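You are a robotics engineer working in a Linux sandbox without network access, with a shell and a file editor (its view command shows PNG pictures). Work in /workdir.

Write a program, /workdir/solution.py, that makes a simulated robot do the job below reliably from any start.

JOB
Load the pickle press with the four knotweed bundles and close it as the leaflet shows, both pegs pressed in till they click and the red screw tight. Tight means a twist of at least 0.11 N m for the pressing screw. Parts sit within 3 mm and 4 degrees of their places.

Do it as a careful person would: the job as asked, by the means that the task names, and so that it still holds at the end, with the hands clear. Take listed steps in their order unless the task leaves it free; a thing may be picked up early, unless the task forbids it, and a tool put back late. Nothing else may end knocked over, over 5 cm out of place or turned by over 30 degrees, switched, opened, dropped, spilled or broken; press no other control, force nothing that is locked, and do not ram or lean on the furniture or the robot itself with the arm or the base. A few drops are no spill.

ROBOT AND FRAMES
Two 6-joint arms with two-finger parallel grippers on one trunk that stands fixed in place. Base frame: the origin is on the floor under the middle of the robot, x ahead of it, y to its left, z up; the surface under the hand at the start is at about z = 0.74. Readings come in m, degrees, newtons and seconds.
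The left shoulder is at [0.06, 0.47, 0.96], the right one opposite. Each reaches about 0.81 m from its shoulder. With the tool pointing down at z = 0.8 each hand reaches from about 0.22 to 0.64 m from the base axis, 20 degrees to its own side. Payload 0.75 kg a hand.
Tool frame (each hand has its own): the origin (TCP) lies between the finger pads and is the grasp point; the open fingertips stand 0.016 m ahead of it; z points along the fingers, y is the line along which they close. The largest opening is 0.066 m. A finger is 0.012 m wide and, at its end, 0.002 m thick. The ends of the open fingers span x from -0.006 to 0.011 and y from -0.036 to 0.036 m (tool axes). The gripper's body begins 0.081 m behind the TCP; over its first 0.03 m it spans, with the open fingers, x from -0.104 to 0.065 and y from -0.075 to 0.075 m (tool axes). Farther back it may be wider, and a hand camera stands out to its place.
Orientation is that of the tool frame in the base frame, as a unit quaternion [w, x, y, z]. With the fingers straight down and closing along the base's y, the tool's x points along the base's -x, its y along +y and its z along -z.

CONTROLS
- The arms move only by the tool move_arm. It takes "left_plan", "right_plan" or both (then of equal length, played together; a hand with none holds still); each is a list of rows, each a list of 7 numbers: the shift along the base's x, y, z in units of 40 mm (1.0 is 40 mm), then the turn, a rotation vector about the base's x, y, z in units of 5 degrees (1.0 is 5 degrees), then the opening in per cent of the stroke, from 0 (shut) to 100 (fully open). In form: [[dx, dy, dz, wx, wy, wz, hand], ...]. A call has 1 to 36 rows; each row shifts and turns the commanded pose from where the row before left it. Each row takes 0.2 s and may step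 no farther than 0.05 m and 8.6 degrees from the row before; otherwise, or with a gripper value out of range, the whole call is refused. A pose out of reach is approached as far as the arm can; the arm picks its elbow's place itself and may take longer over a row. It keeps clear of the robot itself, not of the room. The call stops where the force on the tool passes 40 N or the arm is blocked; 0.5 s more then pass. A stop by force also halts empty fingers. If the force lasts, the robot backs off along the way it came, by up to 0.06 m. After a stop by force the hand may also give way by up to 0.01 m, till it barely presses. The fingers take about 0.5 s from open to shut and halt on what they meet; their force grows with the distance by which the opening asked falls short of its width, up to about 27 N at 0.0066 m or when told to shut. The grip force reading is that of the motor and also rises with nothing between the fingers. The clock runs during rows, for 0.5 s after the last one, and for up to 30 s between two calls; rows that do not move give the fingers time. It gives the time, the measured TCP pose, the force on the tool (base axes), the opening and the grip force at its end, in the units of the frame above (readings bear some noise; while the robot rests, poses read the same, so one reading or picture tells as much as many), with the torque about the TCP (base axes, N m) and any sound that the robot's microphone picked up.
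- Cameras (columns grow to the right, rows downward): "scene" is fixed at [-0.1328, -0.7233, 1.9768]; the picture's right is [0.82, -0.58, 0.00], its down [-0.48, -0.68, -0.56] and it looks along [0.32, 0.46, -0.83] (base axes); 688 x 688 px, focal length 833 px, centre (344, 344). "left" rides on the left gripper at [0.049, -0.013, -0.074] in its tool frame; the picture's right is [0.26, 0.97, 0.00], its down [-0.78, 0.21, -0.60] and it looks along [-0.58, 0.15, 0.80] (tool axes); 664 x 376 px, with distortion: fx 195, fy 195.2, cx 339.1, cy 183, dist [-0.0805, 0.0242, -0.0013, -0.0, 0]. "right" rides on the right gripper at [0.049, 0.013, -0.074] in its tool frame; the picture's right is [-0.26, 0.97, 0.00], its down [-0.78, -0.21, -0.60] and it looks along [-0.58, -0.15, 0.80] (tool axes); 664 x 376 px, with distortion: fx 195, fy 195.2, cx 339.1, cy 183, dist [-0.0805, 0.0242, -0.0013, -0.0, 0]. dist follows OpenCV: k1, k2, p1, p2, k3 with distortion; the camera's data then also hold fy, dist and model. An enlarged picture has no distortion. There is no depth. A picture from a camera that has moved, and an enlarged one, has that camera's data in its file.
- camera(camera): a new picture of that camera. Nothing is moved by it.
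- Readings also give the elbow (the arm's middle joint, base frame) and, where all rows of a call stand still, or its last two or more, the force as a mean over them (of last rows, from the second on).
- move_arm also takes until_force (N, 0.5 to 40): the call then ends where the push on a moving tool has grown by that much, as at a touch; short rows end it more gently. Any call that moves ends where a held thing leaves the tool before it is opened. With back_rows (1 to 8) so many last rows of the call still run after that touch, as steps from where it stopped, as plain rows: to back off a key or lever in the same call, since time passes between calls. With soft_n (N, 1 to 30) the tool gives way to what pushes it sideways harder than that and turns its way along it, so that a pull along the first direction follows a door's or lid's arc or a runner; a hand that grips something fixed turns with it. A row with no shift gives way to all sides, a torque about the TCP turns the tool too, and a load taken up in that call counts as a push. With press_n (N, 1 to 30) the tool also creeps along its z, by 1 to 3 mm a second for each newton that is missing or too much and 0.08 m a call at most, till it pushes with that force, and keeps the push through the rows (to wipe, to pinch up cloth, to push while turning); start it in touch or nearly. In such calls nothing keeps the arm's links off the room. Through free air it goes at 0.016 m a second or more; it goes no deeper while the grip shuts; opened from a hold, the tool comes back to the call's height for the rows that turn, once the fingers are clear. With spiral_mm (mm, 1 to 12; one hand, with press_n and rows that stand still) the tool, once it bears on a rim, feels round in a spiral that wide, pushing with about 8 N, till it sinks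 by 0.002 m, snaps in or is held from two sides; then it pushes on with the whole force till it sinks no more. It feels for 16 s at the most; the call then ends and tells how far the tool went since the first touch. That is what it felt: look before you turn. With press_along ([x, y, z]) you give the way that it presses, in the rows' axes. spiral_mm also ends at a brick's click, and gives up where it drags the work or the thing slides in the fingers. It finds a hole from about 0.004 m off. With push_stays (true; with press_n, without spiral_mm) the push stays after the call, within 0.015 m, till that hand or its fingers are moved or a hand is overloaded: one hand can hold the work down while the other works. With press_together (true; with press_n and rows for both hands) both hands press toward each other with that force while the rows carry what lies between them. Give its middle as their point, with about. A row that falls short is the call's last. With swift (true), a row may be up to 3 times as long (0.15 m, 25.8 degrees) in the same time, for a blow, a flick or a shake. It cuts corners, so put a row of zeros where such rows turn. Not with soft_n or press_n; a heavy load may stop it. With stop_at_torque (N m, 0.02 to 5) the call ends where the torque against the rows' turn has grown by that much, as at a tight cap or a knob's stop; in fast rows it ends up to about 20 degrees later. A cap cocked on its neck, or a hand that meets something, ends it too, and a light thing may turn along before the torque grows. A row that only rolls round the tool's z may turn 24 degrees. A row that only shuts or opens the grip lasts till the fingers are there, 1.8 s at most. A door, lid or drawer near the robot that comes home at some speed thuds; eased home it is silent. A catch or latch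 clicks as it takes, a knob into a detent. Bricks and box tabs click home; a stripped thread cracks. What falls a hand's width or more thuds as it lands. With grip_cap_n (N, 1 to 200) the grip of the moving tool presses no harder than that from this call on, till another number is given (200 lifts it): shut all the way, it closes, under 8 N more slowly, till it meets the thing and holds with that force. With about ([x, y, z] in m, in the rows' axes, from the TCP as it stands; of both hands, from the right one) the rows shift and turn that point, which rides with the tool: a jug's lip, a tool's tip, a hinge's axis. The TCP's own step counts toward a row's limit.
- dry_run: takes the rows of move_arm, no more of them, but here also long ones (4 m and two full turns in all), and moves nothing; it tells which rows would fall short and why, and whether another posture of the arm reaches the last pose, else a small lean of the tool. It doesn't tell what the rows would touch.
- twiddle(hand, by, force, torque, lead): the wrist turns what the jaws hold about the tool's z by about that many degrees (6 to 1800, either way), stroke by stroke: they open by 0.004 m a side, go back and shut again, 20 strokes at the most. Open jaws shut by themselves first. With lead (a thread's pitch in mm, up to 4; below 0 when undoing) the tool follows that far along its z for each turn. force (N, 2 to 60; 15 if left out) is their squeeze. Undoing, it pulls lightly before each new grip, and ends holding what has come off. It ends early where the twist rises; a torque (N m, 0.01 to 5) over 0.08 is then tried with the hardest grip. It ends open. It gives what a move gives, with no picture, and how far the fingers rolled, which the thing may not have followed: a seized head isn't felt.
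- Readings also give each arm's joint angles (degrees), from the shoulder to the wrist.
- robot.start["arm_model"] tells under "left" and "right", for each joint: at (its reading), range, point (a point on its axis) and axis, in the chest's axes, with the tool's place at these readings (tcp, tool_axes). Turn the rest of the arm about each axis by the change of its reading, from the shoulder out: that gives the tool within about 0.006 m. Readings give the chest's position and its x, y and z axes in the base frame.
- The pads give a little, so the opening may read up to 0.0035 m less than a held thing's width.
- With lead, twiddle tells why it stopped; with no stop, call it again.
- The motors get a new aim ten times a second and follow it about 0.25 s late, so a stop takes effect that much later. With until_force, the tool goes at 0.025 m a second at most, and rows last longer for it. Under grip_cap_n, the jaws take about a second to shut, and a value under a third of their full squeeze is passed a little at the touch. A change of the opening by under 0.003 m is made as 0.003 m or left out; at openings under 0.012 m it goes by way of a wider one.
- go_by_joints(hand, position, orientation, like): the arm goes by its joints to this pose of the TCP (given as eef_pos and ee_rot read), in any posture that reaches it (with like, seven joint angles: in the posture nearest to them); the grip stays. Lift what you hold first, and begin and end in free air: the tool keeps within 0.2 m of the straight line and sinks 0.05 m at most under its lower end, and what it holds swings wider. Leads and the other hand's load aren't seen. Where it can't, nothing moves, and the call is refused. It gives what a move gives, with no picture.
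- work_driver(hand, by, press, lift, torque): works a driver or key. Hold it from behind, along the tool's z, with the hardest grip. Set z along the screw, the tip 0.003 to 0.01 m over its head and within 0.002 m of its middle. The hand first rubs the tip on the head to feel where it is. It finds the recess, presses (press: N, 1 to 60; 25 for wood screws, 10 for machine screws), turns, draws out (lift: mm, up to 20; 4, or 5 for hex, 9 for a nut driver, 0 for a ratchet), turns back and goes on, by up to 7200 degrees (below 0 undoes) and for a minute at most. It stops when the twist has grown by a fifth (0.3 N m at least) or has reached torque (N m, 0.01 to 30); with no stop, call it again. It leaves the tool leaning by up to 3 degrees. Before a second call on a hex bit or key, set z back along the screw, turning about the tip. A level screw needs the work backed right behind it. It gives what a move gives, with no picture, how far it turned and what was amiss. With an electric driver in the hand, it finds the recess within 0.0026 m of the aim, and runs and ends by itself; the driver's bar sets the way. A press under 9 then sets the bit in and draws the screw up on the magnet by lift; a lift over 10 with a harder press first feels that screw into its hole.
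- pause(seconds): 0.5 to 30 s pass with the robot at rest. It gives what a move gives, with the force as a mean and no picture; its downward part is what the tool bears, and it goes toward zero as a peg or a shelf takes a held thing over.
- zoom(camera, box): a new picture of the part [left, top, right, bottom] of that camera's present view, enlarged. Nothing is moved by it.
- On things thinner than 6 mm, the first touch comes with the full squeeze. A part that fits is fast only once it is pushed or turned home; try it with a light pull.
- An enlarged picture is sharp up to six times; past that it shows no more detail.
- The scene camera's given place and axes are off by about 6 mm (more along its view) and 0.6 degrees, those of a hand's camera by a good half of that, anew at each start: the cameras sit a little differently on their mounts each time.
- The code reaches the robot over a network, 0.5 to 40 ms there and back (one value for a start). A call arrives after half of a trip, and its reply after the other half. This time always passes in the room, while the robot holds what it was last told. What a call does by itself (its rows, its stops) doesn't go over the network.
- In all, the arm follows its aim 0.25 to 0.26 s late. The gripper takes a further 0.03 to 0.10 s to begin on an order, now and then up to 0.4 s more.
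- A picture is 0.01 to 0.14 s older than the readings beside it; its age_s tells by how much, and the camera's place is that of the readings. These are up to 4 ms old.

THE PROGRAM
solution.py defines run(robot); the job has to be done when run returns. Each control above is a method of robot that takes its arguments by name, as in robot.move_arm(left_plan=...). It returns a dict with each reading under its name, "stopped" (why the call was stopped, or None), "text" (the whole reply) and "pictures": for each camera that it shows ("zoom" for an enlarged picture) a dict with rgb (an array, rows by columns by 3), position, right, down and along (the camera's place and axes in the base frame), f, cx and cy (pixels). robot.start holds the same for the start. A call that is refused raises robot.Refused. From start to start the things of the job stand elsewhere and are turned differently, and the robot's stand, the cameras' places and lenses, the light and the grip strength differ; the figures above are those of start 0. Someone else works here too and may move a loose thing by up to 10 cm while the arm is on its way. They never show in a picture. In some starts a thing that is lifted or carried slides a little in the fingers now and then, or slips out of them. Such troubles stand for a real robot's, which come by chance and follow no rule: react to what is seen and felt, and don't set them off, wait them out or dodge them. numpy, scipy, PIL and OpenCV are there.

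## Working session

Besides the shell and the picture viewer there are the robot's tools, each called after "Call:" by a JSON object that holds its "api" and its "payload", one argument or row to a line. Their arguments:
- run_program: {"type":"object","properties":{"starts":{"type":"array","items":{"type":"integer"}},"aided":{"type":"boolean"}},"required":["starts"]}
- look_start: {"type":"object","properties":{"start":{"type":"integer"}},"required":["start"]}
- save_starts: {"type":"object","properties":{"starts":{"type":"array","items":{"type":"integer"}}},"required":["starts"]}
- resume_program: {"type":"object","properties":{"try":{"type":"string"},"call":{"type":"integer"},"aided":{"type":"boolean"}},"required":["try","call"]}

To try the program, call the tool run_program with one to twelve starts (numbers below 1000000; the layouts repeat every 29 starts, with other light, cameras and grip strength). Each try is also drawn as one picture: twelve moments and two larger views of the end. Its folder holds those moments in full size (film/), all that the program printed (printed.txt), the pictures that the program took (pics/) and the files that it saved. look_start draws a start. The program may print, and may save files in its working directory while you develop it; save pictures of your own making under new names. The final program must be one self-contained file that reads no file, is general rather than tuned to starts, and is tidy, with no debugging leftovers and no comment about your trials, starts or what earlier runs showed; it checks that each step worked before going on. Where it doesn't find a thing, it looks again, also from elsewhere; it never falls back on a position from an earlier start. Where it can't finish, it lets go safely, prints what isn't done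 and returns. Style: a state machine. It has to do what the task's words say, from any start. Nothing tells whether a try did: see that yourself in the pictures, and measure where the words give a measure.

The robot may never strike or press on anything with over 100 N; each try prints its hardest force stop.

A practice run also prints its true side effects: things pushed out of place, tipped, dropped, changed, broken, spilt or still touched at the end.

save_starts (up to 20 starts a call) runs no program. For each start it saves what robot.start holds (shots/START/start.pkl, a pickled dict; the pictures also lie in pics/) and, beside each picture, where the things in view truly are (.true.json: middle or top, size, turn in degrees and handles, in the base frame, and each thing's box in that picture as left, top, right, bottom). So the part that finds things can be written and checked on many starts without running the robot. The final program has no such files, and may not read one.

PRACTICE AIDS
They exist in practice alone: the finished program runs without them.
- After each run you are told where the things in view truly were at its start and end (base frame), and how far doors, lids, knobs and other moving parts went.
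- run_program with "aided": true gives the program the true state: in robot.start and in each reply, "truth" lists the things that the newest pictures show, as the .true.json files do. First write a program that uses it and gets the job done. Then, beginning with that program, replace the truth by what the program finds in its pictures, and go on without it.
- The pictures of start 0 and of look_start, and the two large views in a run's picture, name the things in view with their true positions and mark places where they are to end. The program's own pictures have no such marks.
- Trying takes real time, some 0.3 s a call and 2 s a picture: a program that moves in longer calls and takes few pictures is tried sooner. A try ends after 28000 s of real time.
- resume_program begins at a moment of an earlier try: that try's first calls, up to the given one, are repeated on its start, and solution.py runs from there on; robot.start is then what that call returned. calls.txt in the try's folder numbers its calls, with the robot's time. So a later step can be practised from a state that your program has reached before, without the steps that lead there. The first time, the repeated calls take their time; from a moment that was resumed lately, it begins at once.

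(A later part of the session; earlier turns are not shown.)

```bash
cd /workdir; cat src/c_vision.py; cat dev/ed.py; cat dev/build.py; ls dev
```

```text
# ---------------------------------------------------------------- pictures

def camera_pose(picture):
    axes = np.column_stack([picture["right"], picture["down"], picture["along"]])
    left, _, right = np.linalg.svd(axes)
    return pose(left @ right, picture["position"])


def cross2(a, b):
    return a[..., 0] * b[..., 1] - a[..., 1] * b[..., 0]


class View:
    """A picture without distortion, and the pose of its camera."""

    NEAR = 0.008

    def __init__(self, rgb, focal, centre, camera):
        self.rgb, self.focal, self.centre, self.camera = rgb, focal, np.asarray(centre, float), camera
        self.size = np.array(rgb.shape[1::-1])
        self.log = np.log(cv2.GaussianBlur(rgb.astype(np.float32), (0, 0), 0.8) + 12)
        self.hidden = np.zeros(rgb.shape[:2], np.uint8)
        self.blockers = []

    @classmethod
    def of(cls, picture, camera):
        return cls(picture["rgb"], picture["f"], (picture["cx"] - 0.5, picture["cy"] - 0.5), camera)

    def coarser(self, focal):
        """This view scaled down so that its focal length is at most the given one."""
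        if focal >= self.focal:
            return self
        scale = focal / self.focal
        rgb = cv2.resize(self.rgb, None, fx=scale, fy=scale, interpolation=cv2.INTER_AREA)
        return View(rgb, focal, (self.centre + 0.5) * scale - 0.5, self.camera)

    def pixels(self, seen):
        """Pixels of points given in the camera's frame."""
        return seen[..., :2] / np.maximum(seen[..., 2:], 1e-4) * self.focal + self.centre

    def project(self, points):
        return self.pixels(apply(inverse(self.camera), points))

    def inside(self, pixels, border=0):
        return ((pixels >= border) & (pixels <= self.size - 1 - border)).all(-1)

    def hull(self, seen):
        """Corners of the outline of a convex piece, in the camera's frame."""
        front, behind = seen[seen[:, 2] >= self.NEAR], seen[seen[:, 2] < self.NEAR]
        if len(front) == 0:
            return None
        if len(behind):
            share = (front[:, None, 2:] - self.NEAR) / (front[:, None, 2:] - behind[None, :, 2:])
            seen = np.vstack([front, (front[:, None] + share * (behind[None] - front[:, None])).reshape(-1, 3)])
        return seen[cv2.convexHull(self.pixels(seen).astype(np.float32), returnPoints=False)[:, 0]]

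    def cover(self, solids, at):
        """The mask of what these pieces cover."""
        mask = np.zeros_like(self.hidden)
        for piece in solids:
            corners = self.hull(apply(inverse(self.camera) @ at, piece))
            if corners is not None:
                fixed = np.round(np.clip(self.pixels(corners), -1e5, 1e5) * 8).astype(np.int32)
                cv2.fillConvexPoly(mask, fixed, 1, shift=3)
        return mask

    def hide(self, solids, at):
        self.hidden |= cv2.dilate(self.cover(solids, at), np.ones((5, 5), np.uint8))

    def blocked(self, points):
        """Which points lie behind one of the blockers, given as (pose, boxes)."""
        hit = np.zeros(len(points), bool)
        for at, boxes in self.blockers:
            eye = apply(inverse(at), self.camera[:3, 3])
            rays = (apply(inverse(at), points) - eye)[:, None, None] + 1e-9
            shares = (boxes - eye) / rays
            enter, leave = shares.min(2).max(2), shares.max(2).min(2)
            hit |= ((enter < leave) & (leave > 0) & (enter < 1 - 2 * MM / norm(rays[:, 0]))).any(1)
        return hit

    def _walk(self, corners, spacing, stride):
        """Points along a hull, no closer than spacing (pixels) and stride (m), with their outward normals."""
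        ends = np.roll(corners, -1, 0)
        steps = self.pixels(ends) - self.pixels(corners)
        counts = np.minimum(norm(steps) / spacing, norm(ends - corners) / stride) + 1e-9
        starts = np.r_[0, np.cumsum(counts)]
        at = np.arange(0.5, starts[-1])
        i = np.searchsorted(starts, at, "right") - 1
        share = (at - starts[i]) / counts[i]
        return corners[i] + share[:, None] * (ends[i] - corners[i]), unit(steps[i, ::-1] * [1, -1])

    def outline(self, shape, at, spacing=4.0, whole=False):
        """Visible points of a thing's outline (camera frame), their normals, and which are on holes or marks."""
        relative = inverse(self.camera) @ at
        hulls = [h for h in (self.hull(apply(relative, piece)) for piece in shape.solids) if h is not None]
        stride = 0.7 * spacing * norm(relative[:3, 3]) / self.focal
        parts = [np.zeros((0, 6))]
        for corners in hulls:
            seen, normals = self._walk(corners, spacing, stride)
            outside = self.pixels(seen) + 1.5 * normals
            keep = np.ones(len(seen), bool)
            for other in hulls:
                if other is not corners:
                    polygon = self.pixels(other)
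                    keep &= (cross2(np.roll(polygon, -1, 0) - polygon, outside[:, None] - polygon) < 0).any(1)
            parts.append(np.column_stack([seen, normals, np.zeros(len(seen))])[keep])
        for hole in shape.holes:
            seen = apply(relative, hole)
            if relative[:3, 2] @ unit(seen.mean(0)) < -0.3 and seen[:, 2].min() > self.NEAR:
                seen, normals = self._walk(self.hull(seen), spacing / 2, stride / 2)
                parts.append(np.column_stack([seen, -normals, np.ones(len(seen))]))
        seen, ways, facing = np.moveaxis(shape.marks @ relative[:3, :3].T, 1, 0)
        seen = seen + relative[:3, 3]
        normals = unit(self.pixels(seen + MM * ways) - self.pixels(seen))[:, ::-1] * [-1, 1]
        turned_to = ((facing * unit(seen)).sum(1) < -0.3) & (seen[:, 2] > self.NEAR)
        rows = np.vstack(parts + [np.column_stack([seen, normals, np.ones(len(seen))])[turned_to]])
        if not whole and len(rows):
            rows = rows[self.inside(self.pixels(rows[:, :3]), 4)]
            x, y = np.round(self.pixels(rows[:, :3])).astype(int).T
            rows = rows[self.hidden[y, x] == 0]
            rows = rows[~self.blocked(apply(self.camera, rows[:, :3]))]
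        return rows[:, :3], rows[:, 3:5], rows[:, 5] > 0

    def edges(self, shape, seen, normals, inner, reach):
        """Offset along each normal of the likeliest step down in a shape's tones, and that step's strength."""
        steps = np.arange(-int(reach) - 3, int(reach) + 4, dtype=np.float32)
        line = self.pixels(seen)[:, None] + steps[None, :, None] * normals[:, None]
        sideways = np.column_stack([-normals[:, 1], normals[:, 0]])[:, None]
        profile = 0
        for side in (-1, 1, 0):
            grid = (line + side * sideways).astype(np.float32)
            profile = profile + cv2.remap(self.log, grid, None, cv2.INTER_LINEAR, borderMode=cv2.BORDER_REPLICATE) / 3
        change = profile[:, :-2] - profile[:, 2:]
        fall = np.where(inner[:, None], change @ shape.ink, (change @ shape.tones.T).max(-1))
        before, here, after, steps = fall[:, :-2], fall[:, 1:-1], fall[:, 2:], steps[2:-2]
        peak = (here >= before) & (here > after)
        peak &= cv2.remap(self.hidden, grid, None, cv2.INTER_NEAREST)[:, 2:-2] == 0
        merit = peak * np.sqrt(np.clip(here, 0, 0.3)) * np.exp(-0.5 * (steps / (0.8 * reach + 1)) ** 2)
        best = (np.arange(len(seen)), merit.argmax(1))
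        bend = np.minimum(before - 2 * here + after, -1e-9)[best]
        offsets = steps[best[1]] + np.clip(0.5 * (before - after)[best] / bend, -0.5, 0.5)
        return offsets, np.where(merit[best] > 0, here[best], 0)

    def gradients(self, seen, normals, pivot):
        """How far each outline point moves along its normal for a twist of the thing about pivot."""
        depth = seen[:, 2:]
        push = self.focal / depth * np.column_stack([normals, -(normals * seen[:, :2]).sum(1) / depth[:, 0]])
        push = push @ self.camera[:3, :3].T
        return np.column_stack([push, np.cross(apply(self.camera, seen) - pivot, push)])


class Fit:
    """A thing's outline laid on the edges in a view, starting from a guess near its expected pose.

    twist: from the expected pose to the one found; covariance: of that twist
    match: share of the visible outline that lies on edges; shown: share of the outline that is visible
    marked: the match of its holes and marks alone
    """

    REACHES = (12, 8, 5, 3, 2, 2)
    FAINT = 0.03
    INDEPENDENT_POINTS = 40

    def __init__(self, view, shape, expected, prior, guess=None):
        self.view, self.twist = view, np.zeros(6) if guess is None else twist_to(expected, guess)
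        self.covariance, self.surprise = prior, 0.0
        self.match = self.marked = self.shown = 0.0
        self.pose = nudged(expected, self.twist)
        stiffness = np.linalg.inv(prior)
        for reach in self.REACHES:
            seen, normals, inner = view.outline(shape, self.pose)
            if len(seen) < 8:
                return
            slopes = view.gradients(seen, normals, self.pose[:3, 3])
            offsets, strengths = view.edges(shape, seen, normals, inner, reach)
            trust = np.clip(strengths / 0.12, 0, 1) * (strengths > self.FAINT)
            trust *= min(0.5, self.INDEPENDENT_POINTS / len(offsets))
            step = np.zeros(6)
            for scale in reach / np.array([1, 2, 3, 4, 4]):
                weights = trust / (1 + ((offsets - slopes @ step) / max(scale, 1.0)) ** 2) ** 2
                information = slopes.T @ (slopes * weights[:, None]) + stiffness
                step = np.linalg.solve(information, slopes.T @ (weights * offsets) - stiffness @ self.twist)
            self.pose = nudged(self.pose, step)
            self.twist = twist_to(expected, self.pose)
        self.covariance = np.linalg.inv(information)
        hits = (strengths > self.FAINT) & (abs(offsets - slopes @ step) < 1.5)
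        self.match, self.marked = hits.mean(), hits[inner].sum() / max(inner.sum(), 8)
        self.shown = len(offsets) / max(len(view.outline(shape, self.pose, whole=True)[0]), 1)
        self.surprise = np.sqrt(self.twist @ stiffness @ self.twist)

    def merit(self):
        return self.match - 0.01 * self.surprise - 0.8 * max(0.25 - self.shown, 0)

    @classmethod
    def best(cls, view, shape, expected, prior, guesses=(None,)):
        return max((cls(view, guise, expected, prior, guess) for guise in shape.guises for guess in guesses),
                   key=cls.merit)


class Sweep:
    """Scores a shape's outline against a view's edges at every place of a lattice on a plane."""

    DIRECTIONS = 24
    UNSEEN = 0.2

    def __init__(self, view, shape, step, distance):
        self.view, self.shape, self.step = view, shape, step
        self.scale = min(1.0, 1.5 * distance / (step * view.focal))
        size = np.maximum(np.round(view.size * self.scale).astype(int), 8)
        self.scale = size / view.size
        colours = cv2.GaussianBlur(cv2.resize(view.log, size, interpolation=cv2.INTER_AREA), (0, 0), 0.8)
        slopes = []
        for tone in np.float32(shape.glance):
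            dx, dy = cv2.Sobel(colours @ tone, -1, 1, 0) / 4, cv2.Sobel(colours @ tone, -1, 0, 1) / 4
            slopes.append((dx, dy) / (np.hypot(dx, dy) + 0.04))
        hidden = cv2.resize(view.hidden * 255, size, interpolation=cv2.INTER_AREA) > 0
        self.answers = []
        for angle in np.arange(self.DIRECTIONS) * 2 * np.pi / self.DIRECTIONS:
            cos, sin = np.float32([np.cos(angle), np.sin(angle)])
            answer = np.max([np.maximum(-cos * dx - sin * dy, 0) for dx, dy in slopes], axis=0) ** 3
            answer[hidden] = self.UNSEEN
            self.answers.append(answer)

    def scores(self, at, axes, cells, points):
        """Mean answer for the pose shifted by -cells..cells steps along each of two axes."""
        view, size = self.view, 2 * cells + 1
        extent = np.ptp(view.project(apply(at, self.shape.points)), axis=0).sum()
        seen, normals, inner = view.outline(self.shape, at, np.clip(extent / points, 1, 50), whole=True)
        seen, normals = seen[~inner], normals[~inner]
        total = np.zeros((size, size), np.float32)
        if len(seen) == 0:
            return total
        pick = np.linspace(0, len(seen) - 1, min(points, len(seen))).astype(int)
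        centre = (view.centre + 0.5) * self.scale - 0.5
        lens = np.array([[view.focal * self.scale[0], 0, centre[0]],
                         [0, view.focal * self.scale[1], centre[1]], [0, 0, 1]])
        strides = lens @ view.camera[:3, :3].T @ np.transpose(axes) * self.step
        corners = seen[pick] @ lens.T - cells * strides.sum(1)
        kinds = np.round(np.arctan2(normals[pick, 1], normals[pick, 0]) / (2 * np.pi) * self.DIRECTIONS).astype(int)
        for corner, kind in zip(corners, kinds % self.DIRECTIONS):
            total += cv2.warpPerspective(self.answers[kind], np.column_stack([strides, corner]), (size, size),
                                         flags=cv2.INTER_LINEAR | cv2.WARP_INVERSE_MAP, borderValue=self.UNSEEN)
        return total / len(pick)

    def peaks(self, poses, axes, span, count=1, points=48, clutter=0.0):
        """The best (score, pose) at separate places within span of any of the poses.

        So much of the mean score round about as clutter tells is taken off.
        """
        cells = int(np.ceil(span / self.step))
        scores = np.array([self.scores(at, axes, cells, points) for at in poses])
        best, found = scores.max(0), []
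        if clutter:
            best -= clutter * cv2.GaussianBlur(best, (0, 0), 0.7 * self.shape.radius / self.step)
        for _ in range(count):
            row, column = np.unravel_index(best.argmax(), best.shape)
            offset = (np.array([column, row]) - cells) * self.step @ np.array(axes)
            found.append((best[row, column], moved(poses[scores[:, row, column].argmax()], offset)))
            cv2.circle(best, (int(column), int(row)), int(np.ceil(0.015 / self.step)), 0, -1)
        return found
def sub(path, old, new, count=1):
    p='/workdir/src/'+path; s=open(p).read()
    assert s.count(old)>=1, ('missing', path, old[:60])
    assert count!=1 or s.count(old)==1, ('many', path, old[:60])
    open(p,'w').write(s.replace(old,new))
def between(path, start, end, new):
    p='/workdir/src/'+path; s=open(p).read()
    i=s.index(start); j=s.index(end,i+1) if end else len(s)
    open(p,'w').write(s[:i]+new+s[j:])
import glob,sys
src=''.join(open(f).read() for f in sorted(glob.glob('/workdir/src/?_*.py')))
if 'final' in sys.argv: open('/workdir/solution.py','w').write(src)
else:
    open('/workdir/dev/sol.py','w').write(src+'\n\n'+open('/workdir/dev/hook.py').read())
    exp=[a for a in sys.argv[1:] if a.endswith('.py')]
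    open('/workdir/solution.py','w').write("import sys; sys.path.insert(0,'/workdir/dev')\nfrom sol import *\n"+(open(exp[0]).read() if exp else 'run=dev_run\n'))
__pycache__
base.py
brief.sh
build.py
dev.txt
e10.py
e5.py
e6.py
e7.py
e8.py
e9.py
e_009_start15.pkl
e_009_start18.pkl
e_009_start4.pkl
ed.py
edata.py
emodel.py
eng0.py
final_safe1.py
fingerfit.py
fn.sh
hook.py
lag.py
lib0.py
m.png
m1.png
mont.py
od.py
off.py
plot.py
rect.py
rel.py
rel2.py
shapefit.py
shapefit2.py
sol.py
src_v1
src_v2
src_v3
src_v4
src_v5
sum.sh
t1.py
t10.py
t11.py
t12.py
t13.py
t14.py
t15.py
t16.py
t17.py
t18.py
t19.py
t2.py
t20.py
t21.py
t22.py
t23.py
t24.py
t25.py
t26.py
t27.py
t28.py
t3.py
t4.py
t5.py
t6.py
t7.py
t8.py
t9.py
truths.py
u1.py
u2.py
u3.py
u4.py
u5.py
u6.py
u7.py
u8.py
u9.py
x1.py
x10.py
x11.py
x12.py
x2.py
x3.py
x4.py
x5.py
x6.py
x7.py
x8.py
x9.py
```

```bash
cd /workdir; cat dev/hook.py; cat dev/sum.sh; cat dev/t27.py; dev/sum.sh 056 | cut -c1-220 | head -120
```

```text
"""development logging: wraps robot and some methods; exec'd in the solution's namespace"""
import os, time, pickle, builtins
np.set_printoptions(precision=2,suppress=True,linewidth=170)
class Dev:
    truth={}; keys=set(); n=0; calls=0; clock=0; log=None; keep=True; t0=time.time()
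def say(*a):
    if Dev.log is None: Dev.log=open('dev.txt','w')
    builtins.print('[%d %.0f]'%(Dev.calls,Dev.clock),*a,file=Dev.log,flush=True)
KIND={'pickle press tub':TUB,'drain grid':GRID,'pressing plate':PLATE,'pickle press lid':LID,'knotweed bundle':BUNDLE,'locking peg':PEG,'pressing screw':SCREW,'knotweed bundle board':BUNDLE_BOARD,'pickle press board':PRESS_BOARD,'pickle press leaflet':LEAFLET}
def truth_pose(t):
    sh=KIND[t['name']]; R=spin(UP,t['yaw'])
    if t['tilt']>45 and sh is not BUNDLE: R=R@spin(X,t['tilt'])
    T=moved(R,np.array(t['centre']))
    if sh is BUNDLE or (sh is PEG and t['tilt']>45): return T
    if sh is PEG: return T@shift(z=8)
    if sh is SCREW: return T@shift(z=15.5)
    return T@shift(z=-t['size'][2]*500)
def versus(shape,at):
    shape=TUB if shape is LIDDED_TUB else shape
    c=[truth_pose(t) for t in Dev.truth.get(shape,[])]
    if not c: return ''
    T=min(c,key=lambda T:norm(T[:3,3]-at[:3,3])); p=at@shift(z=-8) if shape is PEG and T[2,2]>.99 and at[2,2]<.5 else at
    return 'err %s yaw %.1f'%(((p[:3,3]-T[:3,3])*1000).round(1),(yaw_of(at)-yaw_of(T)+90)%180-90)
class Spy:
    def __init__(s,r): s.r=r; s.start=r.start; s.Refused=r.Refused; s.take(r.start)
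    def take(s,r):
        Dev.clock=r.get('clock',Dev.clock); new={}
        for t in r.get('truth') or []:
            if t['name'] in KIND: new.setdefault(KIND[t['name']],[]).append(t)
        for k,v in new.items():
            old=[o for o in Dev.truth.get(k,[]) if all(norm(np.subtract(o['centre'],t['centre']))>.015 for t in v)]
            Dev.truth[k]=(v+old)[:{BUNDLE:4,PEG:2}.get(k,1)]
        if r.get('stopped'): say('STOP',r['stopped'])
        if 'out of reach' in r.get('text',''): say('REACH',[l for l in r['text'].split('\n') if 'out of reach' in l][0][-150:])
        for k in r:
            if k not in Dev.keys and not any(x in k for x in ('times','allow','mean force','stopped in')): Dev.keys.add(k); Dev.calls and say('KEY',k,str(r[k])[:200])
        for l in r.get('text','').split('\n'):
            if any(x in l.lower() for x in ('sound','click','thud','crack','micro','hear')): say('SOUND',l[:200])
        return r
    def __getattr__(s,n):
        def f(**k):
            r=getattr(s.r,n)(**k); Dev.calls+=1; return s.take(r)
        return f
def snap(view,items,tag):
    im=view.rgb[...,::-1].copy()
    im[(view.hidden>0)&((np.add.outer(np.arange(im.shape[0]),np.arange(im.shape[1]))%12)==0)]=(160,60,0)
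    for sh,T,col in items:
        P,n,hole=view.outline(sh,T,4)
        for x,y in np.round(view.pixels(P)).astype(int): im[y:y+2,x:x+1]=col
    os.makedirs('v',exist_ok=True); cv2.imwrite('v/%04d_%s.jpg'%(Dev.calls,tag.replace(' ','_')),im,[1,88])
def wrap_method(cls,name,after):
    old=getattr(cls,name)
    def new(self,*a,**k):
        r=old(self,*a,**k); after(self,r,*a,**k); return r
    setattr(cls,name,new)
def _m(self,fit,camera,thing,expected,prior,span,swing,*a,**k):
    Dev.lastfit,Dev.lastexp,Dev.lastprior=fit,expected,prior
    if fit is None: return say(' measure',camera.name,thing.name,'not in view')
    say(' measure %s %s span %.0f/%.0f match %.2f mk %.2f shown %.2f surp %.1f'%(camera.name,thing.name,span*1000,swing,fit.match,fit.marked,fit.shown,fit.surprise),(fit.twist*np.r_[[1000]*3,[57.3]*3]).round(1),versus(thing.shape,fit.pose))
    if Dev.keep and not thing.known: snap(fit.view,[(thing.shape,expected,(0,200,255)),(thing.shape,fit.pose,(0,0,255))],camera.name+'_'+thing.name)
wrap_method(Eyes,'measure',_m)
def dump(name,v,shape,**k):
    os.makedirs('o',exist_ok=True)
    pickle.dump(dict(png=cv2.imencode('.png',v.rgb)[1],hidden=np.packbits(v.hidden),focal=v.focal,centre=v.centre,camera=v.camera,blockers=v.blockers,shape=[n for n,x in _SH.items() if x is shape][0],exp=Dev.lastexp,prior=Dev.lastprior,truth=Dev.truth.get(TUB if shape is LIDDED_TUB else shape),**k),open('o/%04d_%s.pkl'%(Dev.calls,name.replace(' ','_')),'wb'))
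def _cf(s,r,cam,t,at):
    say('examine',t.name,'%.2f'%r[0],at[:3,3].round(3))
    if Dev.lastfit is not None and Dev.lastfit.match>.5: dump('c_%s_%s'%(cam.name,t.name),Dev.lastfit.view,t.shape,found=Dev.lastfit.pose,result=r[0])
wrap_method(Eyes,'examine',_cf)
wrap_method(Eyes,'adopt',lambda s,r,c,t,*a: say('FOUND',c.name,t.name,t.pose[:3,3].round(3),versus(t.shape,t.pose)))
wrap_method(Eyes,'candidates',lambda s,r,*a: say('cands',np.array([x[0] for x in r[:8]]),'t %.0f'%(time.time()-Dev.t0)))
wrap_method(Hand,'calibrate',lambda s,r: say('calib',s.name,r,s.mount[:3,3]*1000))
_SH={n:v for n,v in list(globals().items()) if isinstance(v,Shape)}
def checkpoint(obj,tag):
    class P(pickle.Pickler):
        def persistent_id(s,o):
            if isinstance(o,Spy): return 'robot'
            if isinstance(o,Shape): return [n for n,v in _SH.items() if v is o][0]
    with open('ck_%s_%d.pkl'%(tag,Dev.calls),'wb') as f: P(f).dump((obj,Dev.calls,Dev.truth))
def restore(robot,path):
    class U(pickle.Unpickler):
        def persistent_load(s,p): return robot if p=='robot' else _SH[p]
    obj,Dev.calls,Dev.truth=U(open(path,'rb')).load(); return obj
def rel(tub,t):
    T=inverse(tub.pose)@t.pose
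    return '%s yaw %.1f tilt %.1f'%((T[:3,3]*1000).round(1),(yaw_of(T)+90)%180-90,angle_between(T[:3,2],UP))
def _tw(a,b): return (twist_to(a,b)*np.r_[[1000]*3,[57.3]*3]).round(1)
wrap_method(Arm,'grip',lambda s,r,o: say('grip',s.side,'%.1f -> %.1f'%(o*1000,r*1000),s.reply[s.side+'_grasp_force']))
wrap_method(Worker,'line',lambda s,r,h,t: say('line',h.name,h.pose[:3,3].round(4)*1000,'lag',(h.arm.lag()*1000).round(1),'F',h.arm.force,'w %.1f'%(h.arm.width*1000)))
wrap_method(Worker,'settle',lambda s,r,h,*a,**k: say('settle',h.name,'lag',(h.arm.lag()*1000).round(1),'trim',h.arm.trim.round(1)))
wrap_method(Worker,'travel',lambda s,r,h,t: say('travel',h.name,t[:3,3].round(3),'q',h.arm.posture.round(),'bias',_tw(np.eye(4),h.local)))
wrap_method(Worker,'take',lambda s,r,p,t,*a: say('TOOK',t.name,p.hand.name,'yaw lean roll',p.grasp.yaw,p.grasp.lean,p.grasp.roll,'cost %.1f'%p.cost))
wrap_method(Worker,'see_load',lambda s,r,c,h: say('inhand',c.name,r,_tw(inverse(h.grasp.tool),h.load.local)))
def photo(w,name,at,r=.12,tag='photo'):
    cam=w.scene if name=='scene' else [h for h in w.hands if h.name==name][0]
    b=cam.box_around(at+block(1000*r,1000*r,500*r))
    if b is not None: snap(cam.view(b),[],tag)
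def all_things():
    return [Thing(n,s) for n,s in [('leaflet',LEAFLET),('bboard',BUNDLE_BOARD),('pboard',PRESS_BOARD),('tub',TUB),('lid',LID),('grid',GRID),('plate',PLATE),('screw',SCREW)]+[('bundle%d'%i,BUNDLE) for i in range(4)]+[('peg%d'%i,PEG) for i in range(2)]]

_absorb=Map.absorb
def _ab(s,fit,*a): Dev.absorbed=fit; _absorb(s,fit,*a)
Map.absorb=_ab
def _pp(self,r,h,t,p):
    f=Dev.absorbed
    if not r: return say(' pinpoint',h.name,'failed')
    say(' pinpoint %s match %.2f surp %.1f'%(h.name,f.match,f.surprise),(f.twist*np.r_[[1000]*3,[57.3]*3]).round(1))
    if Dev.keep: snap(f.view,[(t.shape,f.pose,(0,0,255))],h.name+'_pin')
wrap_method(Eyes,'pinpoint',_pp)

def _obs(self,r,cam,t,**k):
    if Dev.lastfit is None: return
    f=Dev.absorbed if r else Dev.lastfit
    if f is not Dev.lastfit: say('  refit %s match %.2f surp %.1f'%(t.name,f.match,f.surprise),(f.twist*np.r_[[1000]*3,[57.3]*3]).round(1),versus(t.shape,f.pose))
    if not r: say('  UNSEEN',cam.name,t.name)
    if Dev.keep: snap(f.view,[(t.shape,Dev.lastexp,(0,200,255)),(t.shape,f.pose,(0,0,255))],cam.name+'_'+t.name+('' if r else '_BAD'))
    if not r or f is not Dev.lastfit or f.match<t.shape.fair-.05:
        dump(cam.name+'_'+t.name,f.view,t.shape,tool=t.carrier.pose if isinstance(t.carrier,Hand) else None)
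wrap_method(Eyes,'observe',_obs)
def true_rel(job,t):
    """truth of the nearest such thing in the true tub's frame"""
    if not Dev.truth.get(TUB) or not Dev.truth.get(t.shape): return ''
    tub=truth_pose(Dev.truth[TUB][0]); tub=tub if tub[:3,0]@job.tub.pose[:3,0]>0 else tub@spin(UP,180)
    me=job.in_tub(t); c=min(Dev.truth[t.shape],key=lambda x:norm((inverse(tub)@truth_pose(x))[:3,3]-me[:3,3])); T=inverse(tub)@truth_pose(c)
    return 'TRUE %s yaw %.0f tilt %s'%((T[:3,3]*1000).round(1),(yaw_of(T)+90)%180-90,c['tilt'])
wrap_method(PressJob,'sight',lambda s,r,h,*a: say('SIGHT',h.load.name,rel(s.tub,h.load),true_rel(s,h.load)))
wrap_method(PressJob,'post_watcher',lambda s,r,h,t: say('WATCHER',r and r.name))
wrap_method(PressJob,'efforts',lambda s,r,sites: say('EFFORTS',r[0].round(1),r.min().round(1),sites[r.argmin()][:2,3].round(3),yaw_of(sites[r.argmin()]).round(),'now',sites[0][:2,3].round(3),yaw_of(sites[0]).round(),len(r)))
wrap_method(PressJob,'stand_in_hole',lambda s,r,t,*a: say('STANDS',r,t.name,rel(s.tub,t),true_rel(s,t)))
wrap_method(PressJob,'push_till_click',lambda s,r,*a: say('CLICK',r))
wrap_method(Arm,'push',lambda s,r,at,f: say('push',f[-1].round(),'F',s.force,'off',((s.tool[:3,3]-at[:3,3])*1000).round(1),'z %.1f'%(s.tool[2,3]*1000)))
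wrap_method(Arm,'twist',lambda s,r,*a: say('TWIST',r,s.posture.round(),'M',s.moment,'F',s.force))
wrap_method(Arm,'feel',lambda s,r,*a: say('FEEL',s.trouble))
wrap_method(Worker,'lower',lambda s,r,*a,**k: say('lowered %.1f'%r))
wrap_method(PressJob,'lay',lambda s,r,h,w,g: say('LAID',(g[:3,3]*1000).round(1),'grasp',(h.grasp.tool[:3,3]*1000).round(1)))
wrap_method(Planner,'direct',lambda s,r,*a: say('direct %.1f'%r.cost))
wrap_method(Planner,'relay',lambda s,r,*a: say('relay %.1f'%r.cost))
wrap_method(PressJob,'sits',lambda s,r,t,*a: say('REVIEW',r,t.name,rel(s.tub,t),true_rel(s,t)))
def all_true(job):
    if not Dev.truth.get(TUB) or not job.tub.known: return ''
    tub=truth_pose(Dev.truth[TUB][0]); tub=tub if tub[:3,0]@job.tub.pose[:3,0]>0 else tub@spin(UP,180); out=[]
    for sh,n in ((GRID,'G'),(BUNDLE,'B'),(PLATE,'P'),(LID,'L'),(PEG,'p'),(SCREW,'S')):
        for c in Dev.truth.get(sh,[]):
            T=inverse(tub)@truth_pose(c); p=T[:3,3]*1000
            if abs(p[0])<110 and abs(p[1])<55: out.append('%s(%.1f %.1f %.0f y%.0f t%s)'%(n,*p,(yaw_of(T)+90)%180-90,c['tilt']))
    return ' '.join(out)
wrap_method(PressJob,'sits',lambda s,r,t,*a: say('ALL',all_true(s)))
import builtins,traceback
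def print(*a): say('PRINT',*a); builtins.print('[%d]'%Dev.calls,*a) if Dev.loud or a[0].startswith(('Not done','The press')) else None
Dev.loud=False; Dev.lastfit=None
def _logged(job,state,f):
    def g():
        say('STATE',state.name,'t %.0f cpu %.0f'%(time.time()-Dev.t0,time.process_time()))
        hs=job.handlers; job.handlers=None; checkpoint((job,state),state.name); job.handlers=hs
        if state is Dev.until: raise SystemExit
        return f()
    return g
Dev.until=None; PressJob.PATIENCE=7
def dev_run(robot,until=None,ck=None):
    robot=Spy(robot); Dev.until=until; first=State.SURVEY
    job=PressJob(robot) if ck is None else None
    if ck: job,first=restore(robot,ck); job.handlers={k:getattr(job,v) for k,v in _HANDLERS.items()}
    job.handlers={k:_logged(job,k,f) for k,f in job.handlers.items()}
    if ck: job.handlers[State.SURVEY]=lambda: first
    try: job.run()
    except SystemExit: pass
    except Exception: say('CRASH',traceback.format_exc()); builtins.print(traceback.format_exc()[-600:])
    say('FINAL',all_true(job))
    say('END t %.0f cpu %.0f'%(time.time()-Dev.t0,time.process_time()))
_HANDLERS=dict(zip(State,'survey place_tub fit_grid fit_bundle fit_plate fit_lid fit_peg fit_screw tighten clear'.split()))
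#!/bin/bash
# usage: sum.sh 056 [width]
for d in /workdir/runs/$1_start*; do echo "== ${d##*/}"; grep -E 'PRINT|STOP|CRASH' $d/dev.txt | grep -v 'torque grew\|loaded and closed' | sed 's/PRINT Trying to [^:]*://; s/; the commanded pose.*//; s/STOP stopped in//' | cut -c1-${2:-110}; grep FINAL $d/dev.txt | grep -o '[GB]([^)]*)' | tr '\n' ' '; echo; done
import sys; sys.path.insert(0,'/workdir/dev'); import os; os.chdir('/tmp')
from sol import *
from builtins import print
import glob,json,collections
rng=np.random.default_rng(1); res=collections.defaultdict(lambda: np.zeros(3,int)); bad=collections.defaultdict(list)
for run in ['055_start17','055_start20','055_start21','055_start22','055_start23','053_start3','053_start16','053_start8','053_start10']:
    job,_=restore(None,sorted(glob.glob(f'/workdir/runs/{run}/ck_TUB_*.pkl'),key=lambda f:int(f.split('_')[-1][:-4]))[0])
    for t in job.things:
        if t.shape not in GRASPS: continue
        t.misses=[]; home=t.local
        for k in range(8):
            a=rng.uniform(0,2*np.pi); d=rng.uniform(.05,.1)
            at=turned(moved(home,d*np.array([np.cos(a),np.sin(a),0])),UP,rng.uniform(-40,40))
            at=job.eyes.resting(t.shape,moved(spin(UP,yaw_of(at))@t.shape.rest,at[:3,3]))[0]
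            if job.room(t).leeway(apply(at[None],t.shape.skin))[0]<4*MM: continue
            t.local=at; ok=0
            for i,gs in enumerate((GRASPS[t.shape],[g.narrowed() for g in GRASPS[t.shape]],RESCUE_GRASPS[t.shape])):
                if np.isfinite(Planner(job.room(t),job.hands,gs).takes(t)).any(): ok=1+(i==2); break
            res[t.name][ok]+=1
            if ok!=1: bad[t.name].append((ok,*at[:2,3].round(2).tolist(),round(yaw_of(at))))
        t.local=home
for k in res: print(k,res[k],bad[k])
== 056_start0
G(0.1 -1.0 4 y-1 t0) B(-61.1 0.8 22 y1 t0) B(60.1 -0.9 22 y0 t0) B(22.0 1.2 22 y2 t0) B(-23.0 -0.2 22 y0 t0) 
== 056_start19
[195 254]  the bundle does not come to its place
[419 525]  the bundle does not sit in its place
[437 562]  the fingers met something on the way to the bundle
[442 567]  no hand can straighten the bundle
[450 573]  the bundle is not where it was
[509 669]  not found: bundle
[567 761]  not found: bundle
[626 860]  not found: bundle
[684 958]  not found: bundle
[742 1047]  not found: bundle
[803 1144]  not found: bundle
[804 1151] PRINT Not done: lay the four bundles on the grid; put the plate on the bundles; put the lid on; pre
G(1.9 -0.7 4 y0 t0) B(62.3 -0.3 22 y2 t0) B(-59.8 -1.6 22 y-3 t0) B(24.6 -2.1 22 y1 t0) B(-23.1 -2.6 22 y1 t0) 
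== 056_start21
[518 715]  the lid did not sink into the tub
[546 795]  the lid did not sink into the tub
G(0.0 0.0 4 y0 t0) B(60.8 0.0 22 y2 t0) B(-58.0 -1.4 22 y2 t0) B(22.6 1.4 22 y0 t0) B(-22.6 -1.4 22 y1 t0) 
== 056_start24
[209 280]  the bundle does not come to its place
[262 321]  the bundle does not come to its place
[326 373]  the bundle does not come to its place
[360 444]  the tub met something on the way down
[463 565]  the bundle does not come to its place
[521 616]  the bundle is not where it was
[680 817]  the bundle has slid in the fingers
[695 834]  the bundle has slid in the fingers
[751 882]  no hand can straighten the bundle
[755 890]  no hand can straighten the bundle
[762 898]  the bundle is not where it was
[823 998]  not found: bundle
[883 1099]  not found: bundle
[942 1196]  not found: bundle
[1002 1291]  not found: bundle
[1003 1298] PRINT Not done: lay the four bundles on the grid; put the plate on the bundles; put the lid on; pr
G(0.0 0.0 4 y0 t0) B(-22.0 0.8 22 y1 t0) B(24.0 0.2 22 y-1 t0) B(64.0 -0.2 22 y1 t0) B(-60.0 1.1 22 y0 t0) 
== 056_start25
[355 457]  the tub is not to be seen
[565 758]  the screw is not where it was
[572 766]  no hand could bring the screw to its place
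[575 778]  no hand could bring the screw to its place
[575 778]  no hand could bring the screw to its place
[578 782]  no hand could bring the screw to its place
[578 782]  no hand could bring the screw to its place
[581 784]  no hand could bring the screw to its place
[582 790] PRINT Not done: put the screw into the lid; tighten the screw
G(-0.8 0.5 4 y1 t0) B(-23.8 -0.4 22 y2 t0) B(-62.1 -1.3 22 y0 t0) B(23.3 -0.4 22 y2 t0) B(59.4 0.6 22 y2 t0) 
== 056_start26
G(-2.0 0.1 4 y0 t0) B(62.1 -0.2 22 y0 t0) B(-61.9 3.2 22 y0 t0) B(23.1 1.8 22 y0 t0) B(-24.0 1.3 22 y1 t57) 
== 056_start27
[114 146]  not found: screw
[142 202]  the fingers met something on the way to the grid
[224 320]  row 7 (left hand): the held thing left the tool
[225 321]  the bundle slipped out of the fingers
[300 408]  the bundle does not sit in its place
[312 419]  the bundle is not where it was
[398 517]  not found: bundle
[484 610]  not found: bundle
[571 708]  not found: bundle
[654 799]  not found: bundle
[655 809] PRINT Not done: lay the four bundles on the grid; put the plate on the bundles; put the lid on; pres
G(0.0 0.0 4 y1 t0) B(58.2 0.1 22 y1 t0) 
== 056_start28
[97 167]  the grid caught on the tub
[387 530]  row 6 (left hand): the held thing left the tool
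[388 531]  the bundle slipped out of the fingers
G(1.4 1.7 4 y0 t0) B(63.6 0.8 22 y1 t0) B(-59.2 0.3 22 y-2 t0) B(25.3 -1.3 22 y0 t0) B(-24.5 0.1 22 y0 t0) 
```

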